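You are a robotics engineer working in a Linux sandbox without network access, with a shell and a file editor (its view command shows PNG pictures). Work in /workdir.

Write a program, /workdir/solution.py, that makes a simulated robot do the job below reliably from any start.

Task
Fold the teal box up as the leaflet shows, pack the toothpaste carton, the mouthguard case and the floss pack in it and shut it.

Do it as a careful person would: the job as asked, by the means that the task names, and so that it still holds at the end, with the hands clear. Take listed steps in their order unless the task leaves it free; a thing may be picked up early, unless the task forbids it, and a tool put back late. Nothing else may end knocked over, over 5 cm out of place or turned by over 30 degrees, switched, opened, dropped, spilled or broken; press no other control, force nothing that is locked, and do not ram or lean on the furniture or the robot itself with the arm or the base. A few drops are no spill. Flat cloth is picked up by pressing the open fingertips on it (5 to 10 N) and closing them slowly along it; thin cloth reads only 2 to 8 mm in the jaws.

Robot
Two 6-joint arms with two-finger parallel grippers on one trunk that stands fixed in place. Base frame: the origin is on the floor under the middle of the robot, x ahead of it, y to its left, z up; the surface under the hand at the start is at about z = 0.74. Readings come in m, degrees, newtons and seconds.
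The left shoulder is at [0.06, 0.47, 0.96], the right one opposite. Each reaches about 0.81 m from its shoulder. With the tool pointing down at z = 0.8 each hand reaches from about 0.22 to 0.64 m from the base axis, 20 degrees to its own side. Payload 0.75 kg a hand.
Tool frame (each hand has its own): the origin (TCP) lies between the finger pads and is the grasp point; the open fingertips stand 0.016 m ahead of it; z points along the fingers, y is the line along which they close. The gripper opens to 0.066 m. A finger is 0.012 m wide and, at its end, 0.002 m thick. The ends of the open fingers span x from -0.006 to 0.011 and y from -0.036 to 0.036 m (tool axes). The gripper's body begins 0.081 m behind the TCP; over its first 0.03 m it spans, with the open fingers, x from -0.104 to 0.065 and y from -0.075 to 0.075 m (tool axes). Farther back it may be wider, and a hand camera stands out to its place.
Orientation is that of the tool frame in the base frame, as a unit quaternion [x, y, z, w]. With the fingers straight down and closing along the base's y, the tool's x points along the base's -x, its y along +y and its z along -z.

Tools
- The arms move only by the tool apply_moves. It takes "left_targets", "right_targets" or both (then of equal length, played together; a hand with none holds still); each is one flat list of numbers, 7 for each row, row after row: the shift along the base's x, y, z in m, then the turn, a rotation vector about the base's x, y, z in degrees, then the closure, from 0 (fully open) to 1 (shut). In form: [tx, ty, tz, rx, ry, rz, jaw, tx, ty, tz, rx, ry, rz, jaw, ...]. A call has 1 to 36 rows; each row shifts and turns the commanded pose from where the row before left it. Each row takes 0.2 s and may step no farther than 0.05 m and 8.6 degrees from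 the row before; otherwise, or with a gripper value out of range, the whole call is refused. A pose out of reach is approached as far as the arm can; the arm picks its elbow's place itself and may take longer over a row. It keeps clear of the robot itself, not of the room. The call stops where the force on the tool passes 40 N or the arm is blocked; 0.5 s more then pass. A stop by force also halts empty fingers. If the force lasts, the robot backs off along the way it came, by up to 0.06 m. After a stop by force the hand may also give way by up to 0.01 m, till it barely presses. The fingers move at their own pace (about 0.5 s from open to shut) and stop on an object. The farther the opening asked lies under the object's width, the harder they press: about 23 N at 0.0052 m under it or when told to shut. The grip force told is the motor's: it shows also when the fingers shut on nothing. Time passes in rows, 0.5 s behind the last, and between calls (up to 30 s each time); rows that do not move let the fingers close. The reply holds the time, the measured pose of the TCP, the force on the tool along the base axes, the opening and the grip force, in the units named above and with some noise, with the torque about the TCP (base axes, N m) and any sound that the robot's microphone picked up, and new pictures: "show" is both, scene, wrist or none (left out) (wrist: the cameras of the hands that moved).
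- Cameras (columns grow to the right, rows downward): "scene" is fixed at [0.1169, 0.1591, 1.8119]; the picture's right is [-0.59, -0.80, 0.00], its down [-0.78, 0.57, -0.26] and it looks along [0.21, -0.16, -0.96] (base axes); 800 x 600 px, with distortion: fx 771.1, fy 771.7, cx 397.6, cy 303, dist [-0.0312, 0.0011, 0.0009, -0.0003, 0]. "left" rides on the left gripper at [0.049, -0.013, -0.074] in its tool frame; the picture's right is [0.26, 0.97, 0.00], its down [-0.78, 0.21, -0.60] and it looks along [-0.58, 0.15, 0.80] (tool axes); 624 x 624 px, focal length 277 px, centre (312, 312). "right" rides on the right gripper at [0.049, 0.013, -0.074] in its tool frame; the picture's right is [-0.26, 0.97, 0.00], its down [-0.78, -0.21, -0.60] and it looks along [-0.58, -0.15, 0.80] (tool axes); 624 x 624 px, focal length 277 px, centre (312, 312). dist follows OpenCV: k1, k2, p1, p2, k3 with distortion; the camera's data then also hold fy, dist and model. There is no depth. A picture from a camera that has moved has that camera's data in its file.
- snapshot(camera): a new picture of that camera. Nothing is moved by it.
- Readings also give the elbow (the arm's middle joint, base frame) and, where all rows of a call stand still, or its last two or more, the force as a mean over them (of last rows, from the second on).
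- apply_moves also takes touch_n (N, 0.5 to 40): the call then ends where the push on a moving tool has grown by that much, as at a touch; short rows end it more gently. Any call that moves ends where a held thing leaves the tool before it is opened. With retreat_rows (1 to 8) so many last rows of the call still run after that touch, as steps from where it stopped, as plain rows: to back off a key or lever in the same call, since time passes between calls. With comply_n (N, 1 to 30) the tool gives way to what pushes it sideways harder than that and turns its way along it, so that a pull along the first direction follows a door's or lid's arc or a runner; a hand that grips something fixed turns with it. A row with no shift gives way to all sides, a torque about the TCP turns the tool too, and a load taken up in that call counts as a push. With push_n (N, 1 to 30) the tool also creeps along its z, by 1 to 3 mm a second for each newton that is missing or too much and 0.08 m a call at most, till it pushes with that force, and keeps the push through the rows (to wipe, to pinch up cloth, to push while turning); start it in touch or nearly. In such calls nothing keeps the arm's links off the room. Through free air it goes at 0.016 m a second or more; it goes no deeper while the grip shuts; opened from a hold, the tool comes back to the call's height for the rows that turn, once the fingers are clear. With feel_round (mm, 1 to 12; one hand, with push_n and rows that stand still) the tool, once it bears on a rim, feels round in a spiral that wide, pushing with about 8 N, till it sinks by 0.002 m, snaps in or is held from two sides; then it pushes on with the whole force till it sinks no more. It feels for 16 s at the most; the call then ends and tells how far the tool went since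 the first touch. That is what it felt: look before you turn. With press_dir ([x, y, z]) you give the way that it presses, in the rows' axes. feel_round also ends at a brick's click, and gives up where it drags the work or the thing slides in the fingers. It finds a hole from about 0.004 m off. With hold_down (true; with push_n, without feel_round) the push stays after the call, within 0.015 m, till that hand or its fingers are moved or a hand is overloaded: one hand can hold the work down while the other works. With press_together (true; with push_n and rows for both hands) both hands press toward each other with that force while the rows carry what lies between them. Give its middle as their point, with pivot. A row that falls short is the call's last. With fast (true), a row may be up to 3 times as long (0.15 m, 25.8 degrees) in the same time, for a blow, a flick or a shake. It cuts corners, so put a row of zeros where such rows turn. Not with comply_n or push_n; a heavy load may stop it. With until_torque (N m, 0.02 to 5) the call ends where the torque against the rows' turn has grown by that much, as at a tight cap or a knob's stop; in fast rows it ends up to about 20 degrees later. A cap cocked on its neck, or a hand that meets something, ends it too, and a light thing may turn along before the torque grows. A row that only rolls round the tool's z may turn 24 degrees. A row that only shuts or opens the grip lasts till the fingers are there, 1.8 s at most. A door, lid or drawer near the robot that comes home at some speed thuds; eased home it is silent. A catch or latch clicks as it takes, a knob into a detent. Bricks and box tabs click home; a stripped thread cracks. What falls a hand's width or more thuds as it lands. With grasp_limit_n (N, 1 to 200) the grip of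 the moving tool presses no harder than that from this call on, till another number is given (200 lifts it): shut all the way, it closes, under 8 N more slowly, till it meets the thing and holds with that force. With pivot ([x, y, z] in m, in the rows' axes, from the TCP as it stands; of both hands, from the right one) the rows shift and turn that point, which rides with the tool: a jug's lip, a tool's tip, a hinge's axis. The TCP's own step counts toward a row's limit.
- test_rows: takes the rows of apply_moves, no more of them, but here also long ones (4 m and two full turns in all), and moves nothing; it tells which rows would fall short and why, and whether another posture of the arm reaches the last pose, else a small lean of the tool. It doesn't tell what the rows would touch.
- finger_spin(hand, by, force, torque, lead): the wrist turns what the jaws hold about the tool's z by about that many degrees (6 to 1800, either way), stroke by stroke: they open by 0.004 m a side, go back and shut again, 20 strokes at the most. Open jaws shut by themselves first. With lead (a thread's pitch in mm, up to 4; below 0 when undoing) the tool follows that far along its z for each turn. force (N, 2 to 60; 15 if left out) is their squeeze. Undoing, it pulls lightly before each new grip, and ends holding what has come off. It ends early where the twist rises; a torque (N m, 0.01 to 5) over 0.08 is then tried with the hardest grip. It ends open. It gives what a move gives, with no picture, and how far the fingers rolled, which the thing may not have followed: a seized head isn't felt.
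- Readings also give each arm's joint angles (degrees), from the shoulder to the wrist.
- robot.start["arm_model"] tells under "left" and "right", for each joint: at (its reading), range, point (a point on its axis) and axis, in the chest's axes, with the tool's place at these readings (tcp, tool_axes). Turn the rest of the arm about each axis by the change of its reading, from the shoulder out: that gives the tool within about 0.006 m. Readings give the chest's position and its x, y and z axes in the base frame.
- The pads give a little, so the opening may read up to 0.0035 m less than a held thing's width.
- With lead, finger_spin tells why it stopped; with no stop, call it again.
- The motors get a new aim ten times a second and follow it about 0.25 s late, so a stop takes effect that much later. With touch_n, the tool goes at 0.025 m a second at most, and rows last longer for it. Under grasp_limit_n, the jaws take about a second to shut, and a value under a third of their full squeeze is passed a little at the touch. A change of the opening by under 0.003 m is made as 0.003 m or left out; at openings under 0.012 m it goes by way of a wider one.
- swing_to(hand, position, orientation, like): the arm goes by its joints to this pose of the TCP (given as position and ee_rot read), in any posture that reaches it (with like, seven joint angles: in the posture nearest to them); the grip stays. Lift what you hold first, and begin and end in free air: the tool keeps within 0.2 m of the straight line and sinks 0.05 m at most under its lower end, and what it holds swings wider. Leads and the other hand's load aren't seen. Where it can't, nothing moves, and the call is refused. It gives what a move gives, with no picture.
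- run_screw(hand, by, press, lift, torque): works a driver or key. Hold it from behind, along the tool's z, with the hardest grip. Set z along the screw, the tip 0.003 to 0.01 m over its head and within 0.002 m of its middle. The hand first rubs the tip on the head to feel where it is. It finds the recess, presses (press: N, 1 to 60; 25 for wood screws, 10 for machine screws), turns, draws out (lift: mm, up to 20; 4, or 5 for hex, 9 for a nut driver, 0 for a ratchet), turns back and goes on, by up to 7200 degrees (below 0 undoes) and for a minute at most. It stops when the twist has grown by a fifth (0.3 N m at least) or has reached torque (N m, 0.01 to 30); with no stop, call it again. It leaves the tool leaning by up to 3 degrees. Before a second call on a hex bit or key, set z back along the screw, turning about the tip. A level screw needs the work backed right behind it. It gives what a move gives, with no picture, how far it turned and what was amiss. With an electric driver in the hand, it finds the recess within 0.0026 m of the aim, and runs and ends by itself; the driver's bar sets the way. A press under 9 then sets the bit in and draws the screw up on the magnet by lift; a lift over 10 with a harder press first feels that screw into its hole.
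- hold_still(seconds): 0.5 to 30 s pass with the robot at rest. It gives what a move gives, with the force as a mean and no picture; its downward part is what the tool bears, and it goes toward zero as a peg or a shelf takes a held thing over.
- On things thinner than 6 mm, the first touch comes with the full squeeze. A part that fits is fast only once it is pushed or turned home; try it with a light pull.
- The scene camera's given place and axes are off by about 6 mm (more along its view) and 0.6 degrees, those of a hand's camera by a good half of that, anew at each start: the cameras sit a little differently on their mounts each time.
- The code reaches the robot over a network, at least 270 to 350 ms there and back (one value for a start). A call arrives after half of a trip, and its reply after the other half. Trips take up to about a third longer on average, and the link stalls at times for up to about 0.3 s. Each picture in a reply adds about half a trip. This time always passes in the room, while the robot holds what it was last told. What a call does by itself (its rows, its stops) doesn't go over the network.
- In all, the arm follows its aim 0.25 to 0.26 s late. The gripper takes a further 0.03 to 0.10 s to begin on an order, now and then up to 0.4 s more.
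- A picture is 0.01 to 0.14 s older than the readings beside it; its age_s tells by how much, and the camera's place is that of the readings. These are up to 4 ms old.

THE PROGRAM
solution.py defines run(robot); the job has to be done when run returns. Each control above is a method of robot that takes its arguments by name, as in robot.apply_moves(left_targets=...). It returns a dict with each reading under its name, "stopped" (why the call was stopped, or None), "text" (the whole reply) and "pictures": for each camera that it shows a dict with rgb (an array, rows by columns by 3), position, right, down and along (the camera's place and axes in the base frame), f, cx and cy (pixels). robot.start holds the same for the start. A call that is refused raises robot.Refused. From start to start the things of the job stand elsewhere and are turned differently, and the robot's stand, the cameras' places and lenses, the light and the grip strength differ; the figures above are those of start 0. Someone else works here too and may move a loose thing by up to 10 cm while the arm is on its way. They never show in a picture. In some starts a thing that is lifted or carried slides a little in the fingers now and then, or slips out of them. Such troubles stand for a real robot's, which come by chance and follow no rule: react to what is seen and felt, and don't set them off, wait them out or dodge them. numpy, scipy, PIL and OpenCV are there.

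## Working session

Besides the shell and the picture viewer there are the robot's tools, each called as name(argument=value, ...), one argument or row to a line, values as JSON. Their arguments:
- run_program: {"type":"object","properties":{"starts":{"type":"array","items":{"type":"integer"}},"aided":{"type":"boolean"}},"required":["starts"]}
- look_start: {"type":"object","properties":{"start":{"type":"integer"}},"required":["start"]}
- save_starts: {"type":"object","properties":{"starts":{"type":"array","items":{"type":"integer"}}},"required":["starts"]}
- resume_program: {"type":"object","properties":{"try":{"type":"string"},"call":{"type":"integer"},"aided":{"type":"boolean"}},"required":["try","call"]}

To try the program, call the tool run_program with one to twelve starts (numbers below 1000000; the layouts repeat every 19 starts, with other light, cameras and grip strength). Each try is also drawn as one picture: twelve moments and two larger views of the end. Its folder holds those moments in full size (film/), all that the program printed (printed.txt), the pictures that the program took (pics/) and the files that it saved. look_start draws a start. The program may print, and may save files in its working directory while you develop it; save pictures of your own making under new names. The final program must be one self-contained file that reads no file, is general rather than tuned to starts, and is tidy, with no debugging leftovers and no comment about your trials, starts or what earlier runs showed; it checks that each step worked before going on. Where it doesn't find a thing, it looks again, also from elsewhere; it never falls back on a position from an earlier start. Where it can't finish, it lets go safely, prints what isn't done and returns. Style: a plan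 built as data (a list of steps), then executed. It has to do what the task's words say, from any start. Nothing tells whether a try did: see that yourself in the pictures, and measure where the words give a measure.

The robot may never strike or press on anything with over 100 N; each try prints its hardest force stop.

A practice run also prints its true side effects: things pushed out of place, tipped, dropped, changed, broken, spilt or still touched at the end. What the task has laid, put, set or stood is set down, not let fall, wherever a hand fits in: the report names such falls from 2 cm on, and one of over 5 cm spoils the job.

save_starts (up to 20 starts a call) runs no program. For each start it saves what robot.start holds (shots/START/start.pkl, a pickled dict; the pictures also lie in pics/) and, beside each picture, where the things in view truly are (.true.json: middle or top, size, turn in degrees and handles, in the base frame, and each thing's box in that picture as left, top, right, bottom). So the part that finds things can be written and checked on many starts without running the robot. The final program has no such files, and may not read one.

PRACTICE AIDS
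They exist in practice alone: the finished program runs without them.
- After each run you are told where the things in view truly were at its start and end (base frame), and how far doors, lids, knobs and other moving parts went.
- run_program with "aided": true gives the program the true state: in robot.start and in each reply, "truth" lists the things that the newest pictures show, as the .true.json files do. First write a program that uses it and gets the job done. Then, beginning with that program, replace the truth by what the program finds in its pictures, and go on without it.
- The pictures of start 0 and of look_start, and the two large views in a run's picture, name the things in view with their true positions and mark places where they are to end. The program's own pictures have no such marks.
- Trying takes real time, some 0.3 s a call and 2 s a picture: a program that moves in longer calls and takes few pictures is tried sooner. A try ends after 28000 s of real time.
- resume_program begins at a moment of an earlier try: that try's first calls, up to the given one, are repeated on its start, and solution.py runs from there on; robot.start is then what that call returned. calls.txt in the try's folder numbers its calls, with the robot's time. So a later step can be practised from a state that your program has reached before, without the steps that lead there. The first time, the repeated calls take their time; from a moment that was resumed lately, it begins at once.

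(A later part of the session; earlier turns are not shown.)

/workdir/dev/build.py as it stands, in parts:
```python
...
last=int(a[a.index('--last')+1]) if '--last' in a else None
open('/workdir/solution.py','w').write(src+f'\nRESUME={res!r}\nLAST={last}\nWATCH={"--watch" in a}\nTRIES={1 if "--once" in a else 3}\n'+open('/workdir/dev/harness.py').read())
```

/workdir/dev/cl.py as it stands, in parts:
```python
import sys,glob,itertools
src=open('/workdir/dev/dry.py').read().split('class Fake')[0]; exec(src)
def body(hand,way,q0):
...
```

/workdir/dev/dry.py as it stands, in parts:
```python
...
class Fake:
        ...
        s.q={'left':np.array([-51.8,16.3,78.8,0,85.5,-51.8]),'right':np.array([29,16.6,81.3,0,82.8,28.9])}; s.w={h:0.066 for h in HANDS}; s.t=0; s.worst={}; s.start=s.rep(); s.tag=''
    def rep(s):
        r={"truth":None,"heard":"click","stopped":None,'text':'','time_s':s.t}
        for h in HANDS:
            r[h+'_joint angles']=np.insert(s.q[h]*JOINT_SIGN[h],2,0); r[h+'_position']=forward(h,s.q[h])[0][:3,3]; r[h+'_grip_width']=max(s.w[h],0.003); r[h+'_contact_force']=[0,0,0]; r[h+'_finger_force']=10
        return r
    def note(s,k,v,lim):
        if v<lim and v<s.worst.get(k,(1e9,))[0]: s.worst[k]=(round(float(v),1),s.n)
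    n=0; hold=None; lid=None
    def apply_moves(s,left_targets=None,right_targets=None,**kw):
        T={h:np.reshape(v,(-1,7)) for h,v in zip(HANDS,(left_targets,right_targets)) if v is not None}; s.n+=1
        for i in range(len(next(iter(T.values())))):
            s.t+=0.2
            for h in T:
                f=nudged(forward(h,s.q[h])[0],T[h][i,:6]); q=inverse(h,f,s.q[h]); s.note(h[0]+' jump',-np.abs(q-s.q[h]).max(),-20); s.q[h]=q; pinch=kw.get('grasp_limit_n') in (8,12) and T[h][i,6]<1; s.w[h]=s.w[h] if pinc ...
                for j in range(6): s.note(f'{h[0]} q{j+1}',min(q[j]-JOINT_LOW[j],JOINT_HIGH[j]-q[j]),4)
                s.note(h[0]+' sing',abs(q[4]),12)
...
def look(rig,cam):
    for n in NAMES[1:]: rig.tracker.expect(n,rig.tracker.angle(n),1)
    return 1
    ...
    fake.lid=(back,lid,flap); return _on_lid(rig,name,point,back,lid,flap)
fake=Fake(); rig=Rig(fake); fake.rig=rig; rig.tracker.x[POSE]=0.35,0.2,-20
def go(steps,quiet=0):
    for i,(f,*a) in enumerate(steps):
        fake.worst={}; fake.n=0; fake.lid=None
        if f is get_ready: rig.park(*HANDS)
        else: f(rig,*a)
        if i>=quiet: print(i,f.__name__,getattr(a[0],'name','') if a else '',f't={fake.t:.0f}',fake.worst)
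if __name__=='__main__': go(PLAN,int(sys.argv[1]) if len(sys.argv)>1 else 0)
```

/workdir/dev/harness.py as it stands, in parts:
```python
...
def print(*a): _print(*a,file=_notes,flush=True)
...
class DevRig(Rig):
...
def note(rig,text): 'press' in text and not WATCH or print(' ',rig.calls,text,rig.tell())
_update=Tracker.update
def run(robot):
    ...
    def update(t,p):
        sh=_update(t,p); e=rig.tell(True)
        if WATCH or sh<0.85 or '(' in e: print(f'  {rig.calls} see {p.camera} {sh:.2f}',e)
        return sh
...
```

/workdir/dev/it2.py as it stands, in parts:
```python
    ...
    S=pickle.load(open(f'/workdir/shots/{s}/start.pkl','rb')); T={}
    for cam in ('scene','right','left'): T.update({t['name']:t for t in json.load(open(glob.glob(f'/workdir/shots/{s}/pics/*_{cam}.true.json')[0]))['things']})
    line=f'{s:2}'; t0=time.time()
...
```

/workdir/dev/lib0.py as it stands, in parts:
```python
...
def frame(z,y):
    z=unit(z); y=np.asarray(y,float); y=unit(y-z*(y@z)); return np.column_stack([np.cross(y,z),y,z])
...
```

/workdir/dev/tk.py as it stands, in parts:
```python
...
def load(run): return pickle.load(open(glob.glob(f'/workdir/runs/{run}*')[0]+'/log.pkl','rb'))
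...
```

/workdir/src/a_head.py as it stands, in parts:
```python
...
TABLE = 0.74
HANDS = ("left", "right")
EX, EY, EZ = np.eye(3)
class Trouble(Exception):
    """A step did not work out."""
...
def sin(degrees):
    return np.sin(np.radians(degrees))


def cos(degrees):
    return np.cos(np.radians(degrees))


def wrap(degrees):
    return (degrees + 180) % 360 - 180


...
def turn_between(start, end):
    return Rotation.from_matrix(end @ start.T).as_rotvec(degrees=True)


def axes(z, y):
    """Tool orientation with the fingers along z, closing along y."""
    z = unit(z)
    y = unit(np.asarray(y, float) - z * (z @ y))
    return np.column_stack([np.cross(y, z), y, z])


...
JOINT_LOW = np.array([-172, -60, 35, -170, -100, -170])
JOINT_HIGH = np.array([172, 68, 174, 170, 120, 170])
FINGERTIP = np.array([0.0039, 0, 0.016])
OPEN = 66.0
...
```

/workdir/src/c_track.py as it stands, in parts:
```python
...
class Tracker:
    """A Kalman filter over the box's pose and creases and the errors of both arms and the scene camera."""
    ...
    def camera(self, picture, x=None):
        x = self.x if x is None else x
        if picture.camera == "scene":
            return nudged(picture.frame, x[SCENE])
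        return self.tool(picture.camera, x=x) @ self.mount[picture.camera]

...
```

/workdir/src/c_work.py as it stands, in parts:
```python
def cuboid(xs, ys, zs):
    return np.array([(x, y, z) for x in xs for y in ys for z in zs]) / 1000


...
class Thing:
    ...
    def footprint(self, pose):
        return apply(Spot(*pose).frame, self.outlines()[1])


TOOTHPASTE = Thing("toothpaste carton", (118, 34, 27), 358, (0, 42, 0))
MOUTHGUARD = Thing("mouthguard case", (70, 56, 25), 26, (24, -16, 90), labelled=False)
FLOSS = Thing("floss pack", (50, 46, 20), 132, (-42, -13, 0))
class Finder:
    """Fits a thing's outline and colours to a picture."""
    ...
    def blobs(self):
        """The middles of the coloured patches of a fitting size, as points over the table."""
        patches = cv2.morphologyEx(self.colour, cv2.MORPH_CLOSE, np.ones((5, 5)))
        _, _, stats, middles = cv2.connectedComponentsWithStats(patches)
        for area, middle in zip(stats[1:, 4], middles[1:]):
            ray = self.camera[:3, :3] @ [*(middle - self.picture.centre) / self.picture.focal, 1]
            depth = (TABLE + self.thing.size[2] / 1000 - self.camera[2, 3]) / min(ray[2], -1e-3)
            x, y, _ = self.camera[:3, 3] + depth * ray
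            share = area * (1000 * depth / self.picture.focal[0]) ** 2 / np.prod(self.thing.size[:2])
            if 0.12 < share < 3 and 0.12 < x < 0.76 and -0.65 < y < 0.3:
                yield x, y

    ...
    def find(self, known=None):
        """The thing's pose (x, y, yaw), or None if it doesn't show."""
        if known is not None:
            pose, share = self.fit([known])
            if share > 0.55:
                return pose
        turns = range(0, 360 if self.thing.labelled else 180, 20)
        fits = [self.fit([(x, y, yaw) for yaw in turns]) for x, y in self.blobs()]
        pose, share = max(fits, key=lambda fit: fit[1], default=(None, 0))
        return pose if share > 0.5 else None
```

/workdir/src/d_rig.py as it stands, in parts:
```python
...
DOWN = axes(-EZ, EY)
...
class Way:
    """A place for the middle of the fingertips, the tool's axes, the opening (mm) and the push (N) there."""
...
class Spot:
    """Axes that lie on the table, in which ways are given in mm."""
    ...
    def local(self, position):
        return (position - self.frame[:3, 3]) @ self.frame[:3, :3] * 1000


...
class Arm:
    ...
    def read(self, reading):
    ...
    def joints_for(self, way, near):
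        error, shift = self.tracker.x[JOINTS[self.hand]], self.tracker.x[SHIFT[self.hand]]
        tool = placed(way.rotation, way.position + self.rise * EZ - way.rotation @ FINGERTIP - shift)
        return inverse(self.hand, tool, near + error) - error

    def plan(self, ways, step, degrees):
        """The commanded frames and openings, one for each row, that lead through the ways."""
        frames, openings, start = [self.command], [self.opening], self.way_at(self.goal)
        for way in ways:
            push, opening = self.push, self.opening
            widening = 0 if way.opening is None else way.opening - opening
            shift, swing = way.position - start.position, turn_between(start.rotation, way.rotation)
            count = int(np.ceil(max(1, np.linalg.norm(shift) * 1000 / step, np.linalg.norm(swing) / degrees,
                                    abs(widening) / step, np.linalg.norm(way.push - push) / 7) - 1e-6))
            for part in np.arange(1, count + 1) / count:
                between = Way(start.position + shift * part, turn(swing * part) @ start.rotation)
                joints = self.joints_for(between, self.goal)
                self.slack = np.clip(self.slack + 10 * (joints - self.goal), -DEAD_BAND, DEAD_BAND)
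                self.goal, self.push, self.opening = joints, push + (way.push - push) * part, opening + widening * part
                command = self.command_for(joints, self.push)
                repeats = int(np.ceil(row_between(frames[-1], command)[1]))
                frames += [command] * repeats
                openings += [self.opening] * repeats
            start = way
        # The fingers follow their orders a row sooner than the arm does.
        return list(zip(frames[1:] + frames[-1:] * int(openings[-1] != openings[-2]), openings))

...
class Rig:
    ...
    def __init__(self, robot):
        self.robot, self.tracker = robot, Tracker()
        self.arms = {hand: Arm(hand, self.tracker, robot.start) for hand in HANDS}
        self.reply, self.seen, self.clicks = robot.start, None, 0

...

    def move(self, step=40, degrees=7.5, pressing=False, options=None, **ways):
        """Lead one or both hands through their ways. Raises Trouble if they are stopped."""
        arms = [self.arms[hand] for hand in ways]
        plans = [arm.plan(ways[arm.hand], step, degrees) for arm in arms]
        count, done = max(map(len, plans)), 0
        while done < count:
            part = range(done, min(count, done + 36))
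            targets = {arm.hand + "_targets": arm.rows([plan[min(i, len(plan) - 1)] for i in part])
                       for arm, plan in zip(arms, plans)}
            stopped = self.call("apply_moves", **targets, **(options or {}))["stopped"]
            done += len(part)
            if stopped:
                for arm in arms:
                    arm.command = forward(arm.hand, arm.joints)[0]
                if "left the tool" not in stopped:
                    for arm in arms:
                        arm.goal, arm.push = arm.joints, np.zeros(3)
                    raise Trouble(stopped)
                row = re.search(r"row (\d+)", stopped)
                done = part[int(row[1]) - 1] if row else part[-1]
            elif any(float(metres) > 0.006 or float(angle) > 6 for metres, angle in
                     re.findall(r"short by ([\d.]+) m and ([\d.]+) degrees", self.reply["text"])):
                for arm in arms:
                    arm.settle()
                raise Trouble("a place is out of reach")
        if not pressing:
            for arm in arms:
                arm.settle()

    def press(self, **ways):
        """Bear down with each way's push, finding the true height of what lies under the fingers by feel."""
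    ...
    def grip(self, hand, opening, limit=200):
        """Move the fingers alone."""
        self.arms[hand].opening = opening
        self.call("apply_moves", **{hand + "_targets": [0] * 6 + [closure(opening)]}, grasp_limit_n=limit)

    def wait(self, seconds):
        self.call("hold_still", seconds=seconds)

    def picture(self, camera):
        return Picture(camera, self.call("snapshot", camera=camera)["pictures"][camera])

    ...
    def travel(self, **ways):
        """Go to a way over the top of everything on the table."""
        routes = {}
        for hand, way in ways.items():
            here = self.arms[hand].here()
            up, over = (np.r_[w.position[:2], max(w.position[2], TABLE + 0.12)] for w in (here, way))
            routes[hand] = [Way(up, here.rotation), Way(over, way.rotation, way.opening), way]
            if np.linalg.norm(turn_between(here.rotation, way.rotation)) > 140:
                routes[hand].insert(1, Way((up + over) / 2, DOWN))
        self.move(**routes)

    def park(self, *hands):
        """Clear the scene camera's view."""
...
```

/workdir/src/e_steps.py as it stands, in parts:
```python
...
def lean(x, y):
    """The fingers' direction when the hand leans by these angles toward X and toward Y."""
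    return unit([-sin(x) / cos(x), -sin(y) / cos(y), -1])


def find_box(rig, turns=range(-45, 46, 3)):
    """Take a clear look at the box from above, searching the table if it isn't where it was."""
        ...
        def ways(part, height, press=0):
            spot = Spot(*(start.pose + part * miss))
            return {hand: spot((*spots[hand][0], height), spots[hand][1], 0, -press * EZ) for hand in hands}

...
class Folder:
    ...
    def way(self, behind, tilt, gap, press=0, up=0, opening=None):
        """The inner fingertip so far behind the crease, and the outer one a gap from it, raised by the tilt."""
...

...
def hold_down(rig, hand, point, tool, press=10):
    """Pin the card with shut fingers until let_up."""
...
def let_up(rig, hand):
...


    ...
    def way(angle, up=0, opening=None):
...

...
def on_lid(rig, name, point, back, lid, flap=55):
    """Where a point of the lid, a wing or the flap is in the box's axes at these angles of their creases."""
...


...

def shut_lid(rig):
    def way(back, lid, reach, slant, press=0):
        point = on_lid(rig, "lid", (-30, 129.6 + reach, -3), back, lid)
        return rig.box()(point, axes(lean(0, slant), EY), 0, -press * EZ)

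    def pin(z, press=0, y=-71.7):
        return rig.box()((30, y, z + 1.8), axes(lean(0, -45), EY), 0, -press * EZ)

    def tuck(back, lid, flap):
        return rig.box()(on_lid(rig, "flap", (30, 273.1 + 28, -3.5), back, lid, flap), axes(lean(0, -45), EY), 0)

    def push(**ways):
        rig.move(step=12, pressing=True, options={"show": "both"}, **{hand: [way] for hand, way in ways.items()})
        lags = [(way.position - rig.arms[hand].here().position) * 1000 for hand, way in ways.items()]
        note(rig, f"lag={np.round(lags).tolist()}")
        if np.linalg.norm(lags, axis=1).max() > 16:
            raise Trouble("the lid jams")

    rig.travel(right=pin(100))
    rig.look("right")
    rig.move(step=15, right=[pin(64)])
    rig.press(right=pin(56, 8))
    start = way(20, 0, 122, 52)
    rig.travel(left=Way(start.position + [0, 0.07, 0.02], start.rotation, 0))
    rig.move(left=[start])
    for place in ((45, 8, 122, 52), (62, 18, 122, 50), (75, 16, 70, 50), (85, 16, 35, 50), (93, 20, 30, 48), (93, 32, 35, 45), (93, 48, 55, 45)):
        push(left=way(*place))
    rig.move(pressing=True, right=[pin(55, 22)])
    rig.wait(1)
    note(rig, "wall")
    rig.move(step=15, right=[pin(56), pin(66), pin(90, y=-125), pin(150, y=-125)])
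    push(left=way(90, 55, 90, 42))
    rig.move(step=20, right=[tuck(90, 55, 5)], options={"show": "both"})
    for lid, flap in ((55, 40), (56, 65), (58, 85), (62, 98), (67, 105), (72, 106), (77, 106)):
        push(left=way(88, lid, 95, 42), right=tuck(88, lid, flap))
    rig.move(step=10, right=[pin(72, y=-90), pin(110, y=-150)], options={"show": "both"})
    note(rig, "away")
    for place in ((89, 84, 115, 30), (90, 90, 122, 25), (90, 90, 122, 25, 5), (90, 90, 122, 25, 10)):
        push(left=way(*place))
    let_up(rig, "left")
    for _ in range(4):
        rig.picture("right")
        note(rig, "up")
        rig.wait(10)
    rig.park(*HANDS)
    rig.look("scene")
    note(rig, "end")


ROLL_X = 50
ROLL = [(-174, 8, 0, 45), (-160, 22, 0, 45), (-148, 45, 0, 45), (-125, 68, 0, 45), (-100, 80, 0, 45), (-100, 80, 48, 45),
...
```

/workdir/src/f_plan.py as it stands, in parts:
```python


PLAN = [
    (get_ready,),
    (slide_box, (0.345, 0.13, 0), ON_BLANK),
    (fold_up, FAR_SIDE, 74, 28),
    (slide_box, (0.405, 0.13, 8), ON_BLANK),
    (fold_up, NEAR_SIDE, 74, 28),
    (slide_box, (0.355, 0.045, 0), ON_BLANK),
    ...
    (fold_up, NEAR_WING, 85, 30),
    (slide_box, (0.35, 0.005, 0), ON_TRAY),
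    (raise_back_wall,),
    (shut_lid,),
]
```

```bash
cd /workdir && sed -i 's/0.12 < x < 0.76 and/0.12 < x < 0.68 and/; s/if share > 0.55:/if share > 0.5:/; s/return pose if share > 0.5 else None/return pose if share > 0.4 else None/' src/c_work.py && python3 - <<'E'
s=open('src/d_rig.py').read()
s=s.replace('''    def plan(self, ways, step, degrees):''','''    def posture(self, way):
        """The joint angles for a way with the forearm and the hand least rolled."""
        return self.joints_for(way, np.array([0, 0, 90, 0, 60, 0.0]))

    def plan(self, ways, step, degrees):''')
s=s.replace("self.reply, self.seen, self.clicks = robot.start, None, 0","self.reply, self.seen, self.clicks, self.places = robot.start, None, 0, {}")
s=s.replace("pressing=False, options=None, **ways):","pressing=False, holding=False, options=None, **ways):")
s=s.replace('''if "left the tool" not in stopped:''','''if holding or "left the tool" not in stopped:''')
s=s.replace('''            if np.linalg.norm(turn_between(here.rotation, way.rotation)) > 140:
''','''            roll = self.arms[hand].posture(way)[5] - self.arms[hand].joints[5]
            if np.linalg.norm(turn_between(here.rotation, way.rotation)) > 140 or abs(roll) > 170:
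''')
open('src/d_rig.py','w').write(s)

open('src/e_things.py','w').write('''

# ---------------------------------------------------------------- the things to pack

HAND_CORNERS = np.vstack([cuboid((-35, 35), (-75, 75), (-111, -78)), cuboid((-125, -30), (-25, 25), (-150, -85)),
                          cuboid((30, 67), (-28, 28), (-105, -72)), cuboid((-15, 30), (-58, 58), (-43,))])
LOOKOUTS = [(0.33, -0.3), (0.46, -0.33), (0.33, -0.08), (0.44, -0.14)]
SIDINGS = [(0.53, -0.39, 90), (0.42, -0.44, 0), (0.28, -0.32, 0), (0.52, -0.5, 0), (0.54, -0.3, 0)]


def sight(rig, camera, thing):
    """Look for a thing with one camera, and note its place if it shows."""
    rig.look(camera)
    pose = Finder(rig.seen, rig.tracker.camera(rig.seen), thing).find(rig.places.get(thing.name))
    if pose is not None:
        rig.places[thing.name] = pose
    note_thing(rig, camera, thing, pose)
    return pose is not None


def locate(rig, thing):
    """Find a thing from above or, failing that, with the right hand's camera."""
    rig.park(*HANDS)
    if sight(rig, "scene", thing):
        return
    last_seen = [np.clip(rig.places[thing.name][:2], (0.3, -0.5), (0.46, -0.12))] if thing.name in rig.places else []
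    for x, y in last_seen + LOOKOUTS:
        rig.travel(right=Way(np.array([x, y, TABLE + 0.2]), DOWN, OPEN))
        if sight(rig, "right", thing):
            return
    raise Trouble(f"the {thing.name} is not in sight")


def grasp(pose, leaning, up=0, opening=None):
    """The fingertips on both sides of a thing whose pose is (x, y, heading), the hand leaning along and across it."""
    height = 7 + 22 * abs(sin(leaning[1])) + up
    return Spot(*pose)((0, 0, height), axes(lean(-leaning[0], leaning[1]), EY), opening)


def strain(arm, way):
    """How near a way brings the joints to their ends, and the hand to the table, the robot or what stands behind."""
    joints = arm.posture(way)
    x, _, z = (way.position + (HAND_CORNERS - FINGERTIP) @ way.rotation.T).T
    behind = max(0.51, way.position[0] + 0.05)
    room = 1000 * np.min([z - TABLE - 0.015, x - np.where(z < 0.84, 0.175, 0.15),
                          (behind - x) * cos(31) + (z - TABLE) * sin(31)])
    play = np.min([joints - JOINT_LOW, JOINT_HIGH - joints])
    return 6 * max(0, 14 - room) + 20 * max(0, 3 - play) + max(0, abs(joints[5]) - 100), joints[5]


def choose_grasp(arm, thing, pose, goal):
    """The easiest leaning of the hand, with its turn against the thing at the pose and against the goal."""
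    choices = []
    for leaning in ((along, across) for along in range(-14, 43, 7) for across in (0, -6, 6, -12, 12, -20, 20)):
        takes = [(turned, *strain(arm, grasp(pose + EZ * turned, leaning)))
                 for turned in range(0, 360, 90 if thing.size[0] < OPEN - 10 else 180)]
        puts = [(turned, *strain(arm, grasp(goal + EZ * turned, leaning))) for turned in (0, 180)]
        cost = abs(leaning[0]) + abs(leaning[1]) * (1 + thing.size[1] / 25)
        choices += [(cost + take[1] + put[1] + abs(take[2] - put[2]) / 30, leaning, take[0], put[0])
                    for take in takes for put in puts if abs(wrap(goal[2] + put[0] - pose[2] - take[0])) < 135]
    return min(choices)[1:]


def carry(rig, thing, goal, height):
    """Pick a thing up and set it down at the goal (x, y, heading), passing so high over the table."""
    arm = rig.arms["right"]
    leaning, take, _ = choose_grasp(arm, thing, rig.places[thing.name], goal())
    rig.travel(right=grasp(rig.places[thing.name] + EZ * take, leaning, 115, OPEN))
    if not sight(rig, "right", thing):
        raise Trouble(f"the {thing.name} is not where it was")
    pose = rig.places[thing.name]
    leaning, take, put = choose_grasp(arm, thing, pose, goal())
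    note(rig, f"grasp {thing.name} {leaning} {take} {put}")
    width = thing.size[take % 180 == 0]
    rig.travel(right=grasp(pose + EZ * take, leaning, 65, OPEN))
    for up in (thing.size[2] + 3, 0):
        if not sight(rig, "right", thing) or np.abs(wrap(rig.places[thing.name] - pose) * [50, 50, 0.07]).max() > 1:
            raise Trouble(f"the {thing.name} has moved")
        pose = rig.places[thing.name]
        rig.move(step=12, right=[grasp(pose + EZ * take, leaning, level, min(OPEN, width + 20))
                                 for level in (thing.size[2] + 3, up)])
    rig.grip("right", 0, 8)
    note(rig, f"holds {arm.width:.1f} {arm.squeeze}")
    if not 0.7 * width < arm.width < width + 6:
        raise Trouble(f"the {thing.name} is not between the fingers")
    end, floor = goal() + EZ * put, 3 * (height > 50)
    rig.move(step=20, degrees=6, holding=True, right=[grasp(pose + EZ * take, leaning, height), grasp(end, leaning, height)])
    if arm.width < 0.7 * width:
        raise Trouble(f"the {thing.name} has slipped out")
    rig.move(step=10, holding=True, right=[grasp(end, leaning, floor - 1)])
    note(rig, f"down {arm.width:.1f} {arm.squeeze} lag {(grasp(end, leaning, floor - 1).position - arm.here().position) * 1000}")
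    rig.grip("right", min(OPEN, arm.width + 10))
    rig.move(step=15, right=[grasp(end, leaning, 62), grasp(end, leaning, 85, OPEN)])
    rig.places[thing.name] = end - EZ * take
    if not sight(rig, "right", thing):
        raise Trouble(f"the {thing.name} is not where it was put")


def set_aside(rig, thing, height=40):
    """Move a thing out of the way of the blank and the hands, to where it is easy to take."""
    for other in (TOOTHPASTE, MOUTHGUARD, FLOSS):
        if other is thing or other.name not in rig.places:
            locate(rig, other)
    x, y, _ = thing.footprint(rig.places[thing.name]).T
    if np.all((0.24 < x) & (x < 0.58) & (y < np.where((0.325 < x) & (x < 0.48), -0.385, -0.26))):
        return
    others = np.vstack([[*other.footprint(rig.places[other.name])[:, :2], rig.places[other.name][:2]]
                        for other in (TOOTHPASTE, MOUTHGUARD, FLOSS) if other is not thing])
    siding = max(SIDINGS, key=lambda spot: min(0.075, np.linalg.norm(others - spot[:2], axis=1).min()))
    carry(rig, thing, lambda: np.array(siding), height)


def place_in_box(rig, thing):
    box = rig.box()
    return np.array([*box((*thing.place[:2], 0), DOWN).position[:2], box.pose[2] + thing.place[2]])


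def is_packed(rig, thing):
    x, y, _ = rig.box().local(thing.footprint(rig.places[thing.name])).T
    astray = np.linalg.norm((rig.places[thing.name] - place_in_box(rig, thing))[:2])
    return astray < 0.012 and np.abs(x).max() < 78 and -60 < y.min() and y.max() < 73


def pack(rig, thing):
    find_box(rig)
    locate(rig, thing)
    if not is_packed(rig, thing):
        leaning = choose_grasp(rig.arms["right"], thing, rig.places[thing.name], place_in_box(rig, thing))[0]
        if max(map(abs, leaning)) > 14:
            set_aside(rig, thing, 72)
        carry(rig, thing, lambda: place_in_box(rig, thing), 72)
    if not is_packed(rig, thing):
        raise Trouble(f"the {thing.name} is not in its place in the box")
''')

s=open('src/e_steps.py').read()
a=s.index('def shut_lid'); b=s.index('ROLL_X = 50')
new='''def shut_lid(rig):
    left = rig.arms["left"]

    def on_top(back, lid, reach, slant, press=0):
        point = on_lid(rig, "lid", (0, 129.6 + reach, -2), back, lid)
        return rig.box()(point, axes(lean(0, slant), EY), 0, -press * EZ)

    def astride(lid, gap, slant, push=0):
        across = np.array([0, -cos(slant), sin(slant)])
        point = on_lid(rig, "lid", (0, 129.6 + 45, -1.5), 90, lid) - across * gap / 2
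        return rig.box()(point, axes(lean(0, slant), EY), gap, -push * EY)

    def pin(z, press=0, y=-72):
        return rig.box()((0, y, z + 1.8), axes(lean(0, -47), EY), 0, -press * EZ)

    def tuck(lid, flap):
        return rig.box()(on_lid(rig, "flap", (0, 273.1 + 29, -3.5), 90, lid, flap), axes(lean(0, -45), EY), 0)

    def push(**ways):
        rig.move(step=10, degrees=5, pressing=True, options={"show": "both"}, **{hand: [way] for hand, way in ways.items()})
        lags = [(way.position - rig.arms[hand].here().position) * 1000 for hand, way in ways.items()]
        note(rig, f"lag={np.round(lags).tolist()}")
        if np.linalg.norm(lags, axis=1).max() > 16:
            raise Trouble("the lid jams")

    rig.travel(right=pin(100))
    rig.look("right")
    rig.move(step=15, right=[pin(64)])
    rig.press(right=pin(56, 12))
    start = on_top(20, 0, 122, 52)
    rig.travel(left=Way(start.position + [0, 0.07, 0.02], start.rotation, 0))
    rig.move(left=[start])
    for place in ((45, 8, 122, 52), (62, 18, 122, 50), (75, 16, 70, 50), (85, 16, 35, 50), (93, 20, 30, 48), (93, 32, 35, 45),
                  (93, 45, 42, 42), (92, 54, 45, 35)):
        push(left=on_top(*place))
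    for place in ((55, 63, 34), (55, 63, 47), (55, 55, 47, 3)):
        push(left=astride(*place))
    rig.move(pressing=True, right=[pin(55, 22)])
    rig.wait(1)
    note(rig, "wall")
    backstop = rig.box().local(left.here().position)[1]
    rig.move(step=15, right=[pin(56), pin(64, y=-80), pin(90, y=-130), pin(150, y=-130), tuck(55, 10)], options={"show": "both"})
    for lid, flap in ((55, 45), (57, 65), (60, 82), (63, 95), (66, 102), (69, 104), (73, 104), (77, 104)):
        rig.tracker.x[:2] += rig.box().frame[:2, 1] * (rig.box().local(left.here().position)[1] - backstop) / 1000
        push(right=tuck(lid, flap))
    push(left=astride(77, 52, 30))
    rig.move(step=10, right=[pin(72, y=-90), pin(110, y=-110)], options={"show": "both"})
    note(rig, "away")
    for place in ((90, 68, 125, -30), (89, 84, 125, -25), (89, 91, 125, -20), (89, 92, 125, -20, 8)):
        push(right=on_top(*place))
    here = left.here()
    rig.move(step=15, left=[Way(here.position + [0, 0.03, 0.04], here.rotation)])
    let_up(rig, "right")
    for _ in range(4):
        rig.picture("right")
        note(rig, "up")
        rig.wait(10)
    rig.park(*HANDS)
    rig.look("scene")
    note(rig, "end")


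'''
open('src/e_steps.py','w').write(s[:a]+new+s[b:])
s=open('src/f_plan.py').read()
s=s.replace("    (get_ready,),\n","    (get_ready,),\n    (set_aside, TOOTHPASTE),\n    (set_aside, MOUTHGUARD),\n    (set_aside, FLOSS),\n")
s=s.replace("(0.35, 0.005, 0)","(0.335, -0.02, 0)").replace("    (shut_lid,),\n","    (pack, TOOTHPASTE),\n    (pack, MOUTHGUARD),\n    (pack, FLOSS),\n    (shut_lid,),\n")
open('src/f_plan.py','w').write(s)
s=open('dev/harness.py').read()
s=s.replace("_update=Tracker.update","""def note_thing(rig,camera,thing,pose):
    t=[t for t in rig.reply.get('truth') or [] if t['name']==thing.name]
    if pose is None or not t: return print(' ',rig.calls,camera,thing.name[:5],None if pose is None else pose.round(3))
    t=t[0]; m=1 if thing.labelled else 2
    print(' ',rig.calls,camera,thing.name[:5],pose.round(3),'d',((pose[:2]-t['centre'][:2])*1000).round(),round(wrap(m*(pose[2]-t['yaw']))/m),*(['tilt',t['tilt']] if t['tilt'] else []))
_update=Tracker.update""")
open('dev/harness.py','w').write(s)
s=open('dev/dry.py').read()
s=s.replace("fake=Fake();","def note_thing(*a): pass\nSTART={'toothpaste carton':(0.43,-0.11,1),'mouthguard case':(0.39,-0.28,-67),'floss pack':(0.48,-0.01,-10)}\ndef sight(rig,camera,thing):\n    rig.places.setdefault(thing.name,np.array(START[thing.name],float)); fake.least=thing.size[1]/1000; return True\n_hold=hold_down\ndef hold_down(*a,**k):\n    fake.least=0.003; return _hold(*a,**k)\nfake=Fake();")
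s=s.replace("max(s.w[h],0.003)","max(s.w[h],s.least)").replace("hold=None; lid=None","hold=None; lid=None; least=0.003").replace("fake.n=0; fake.lid=None","fake.n=0; fake.lid=None; fake.least=0.003")
open('dev/dry.py','w').write(s)
E
python3 dev/dry.py | cut -c1-200 | sed -n '2,4p;21,30p'
cat > dev/it3.py <<'E'
import sys; sys.argv=['x']; exec(open('/workdir/dev/dry.py').read().split("if __name__")[0])
import json
def note(rig,t):
    if 'grasp' in t: print('   ',t[6:11],t[t.index('('):],end='')
for s in range(19):
    T={}
    for cam in ('scene','right'): T.update({t['name']:t for t in json.load(open(glob.glob(f'/workdir/shots/{s}/pics/*_{cam}.true.json')[0]))['things']})
    START={n:(*T[n]['centre'][:2],T[n]['yaw']) for n in START}; rig.places={}; fake.worst={}; print(s,end='')
    for th in (TOOTHPASTE,MOUTHGUARD,FLOSS): set_aside(rig,th)
    print('  ',{k:v[0] for k,v in fake.worst.items() if 'leaflet' not in k and not k.endswith(('wall','side','ear','lid','top'))})
E
python3 dev/it3.py
```

```text
1 set_aside toothpaste carton t=23 {'r leaflet': (-29.9, 8)}
2 set_aside mouthguard case t=49 {}
3 set_aside floss pack t=73 {'r q3': (-0.4, 3), 'r plate': (13.5, 10)}
20 slide_box  t=851 {}
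21 raise_back_wall  t=888 {'hands': (27.5, 12), 'forearm': (36.1, 12), 'l flap': (6.5, 12)}
22 pack toothpaste carton t=912 {'r leaflet': (-29.4, 5)}
23 pack mouthguard case t=937 {}
24 pack floss pack t=961 {}
25 shut_lid  t=1065 {}
0    tooth (-7, 0) 0 180    mouth (0, 0) 180 0    floss (0, 0) 90 0   {}
1    tooth (14, 0) 0 0    mouth (0, 0) 0 0    floss (14, -12) 180 0   {'r q3': -2.8, 'r q2': 3.9, 'r sing': 2.9, 'r jump': -62.4, 'r plate': 11.8}
2    tooth (7, 0) 0 0    mouth (0, 0) 0 0    floss (0, 0) 180 0   {}
3    tooth (0, 0) 0 180    mouth (0, 0) 0 0    floss (14, 0) 0 0   {'r jump': -21.5, 'r q3': -5.5, 'r q2': 3.0, 'r plate': 13.5}
4    tooth (28, 0) 0 0    mouth (0, 0) 180 0    floss (0, 0) 180 0   {}
5    tooth (0, 0) 0 0    mouth (0, 0) 180 0    floss (0, 0) 180 0   {}
6    tooth (0, 0) 0 180    mouth (42, 0) 180 0    floss (21, -20) 90 0   {'r plate': 1.6, 'r q6': -142.0, 'r q4': -167.2, 'r jump': -57.6, 'r sing': 2.6, 'r q3': -23.8, 'r q2': -1.2, 'r q5': -0.0}
7    tooth (0, 0) 180 180    mouth (0, 0) 0 0    floss (14, 0) 270 0   {'r q4': -32.3, 'r q6': -107.1, 'r q3': -23.8, 'r q2': 0.1, 'r q5': -0.9, 'r plate': 13.5}
8    tooth (28, 12) 0 0    mouth (7, 0) 180 0    floss (0, 0) 180 0   {'r q4': -55.6, 'r q6': -134.5, 'r q3': -23.8, 'r q2': -1.1, 'r q5': -1.0}
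9    tooth (0, 0) 180 0    mouth (7, 0) 180 0    floss (28, 0) 90 180   {'r q4': -46.0, 'r q6': -174.8, 'r q3': -23.8, 'r q2': -0.9, 'r q5': 0.2}
10    tooth (0, 0) 0 180    mouth (0, 0) 180 0    floss (0, 0) 0 0   {'r q4': -21.9, 'r q6': -467.1, 'r q3': 3.7}
11    tooth (7, 0) 0 0    mouth (0, 0) 180 0    floss (14, 0) 90 0   {'r q4': -19.1, 'r q6': -467.1, 'r q3': -23.8, 'r q2': -0.1, 'r q5': -0.6, 'r plate': 13.5}
12    tooth (0, 0) 180 0    mouth (0, 0) 180 0    floss (0, 0) 270 0   {'r q6': -467.1, 'r q4': -10.0}
13    tooth (0, 0) 180 180    mouth (0, 0) 0 0    floss (0, 0) 270 0   {'r q4': -10.0, 'r q6': -467.1}
14    tooth (0, 0) 180 0    mouth (7, 0) 180 0    floss (7, 0) 0 0   {'r q4': -12.0, 'r q6': -468.7, 'r q3': -23.8, 'r q2': 0.4, 'r q5': -1.1}
15    tooth (0, 0) 180 0    mouth (28, 0) 180 0    floss (0, 0) 270 0   {'r q4': -31.9, 'r q6': -467.1, 'r plate': 11.5, 'r q3': -23.8, 'r q2': -0.6, 'r q5': -0.2, 'r sing': 3.1, 'r jump': -45.5}
16    tooth (0, 0) 180 0    mouth (0, 0) 0 0    floss (0, 0) 180 0   {'r q4': -10.0, 'r q6': -478.7}
17    tooth (0, -6) 0 0    mouth (0, 0) 180 0    floss (0, 0) 0 0   {'r q4': -17.7, 'r q6': -467.1}
18    tooth (0, 0) 0 180    mouth (0, 0) 0 0    floss (7, 0) 90 0   {'r q4': -15.0, 'r q6': -467.1, 'r q3': -15.3, 'r q5': 3.1}
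```

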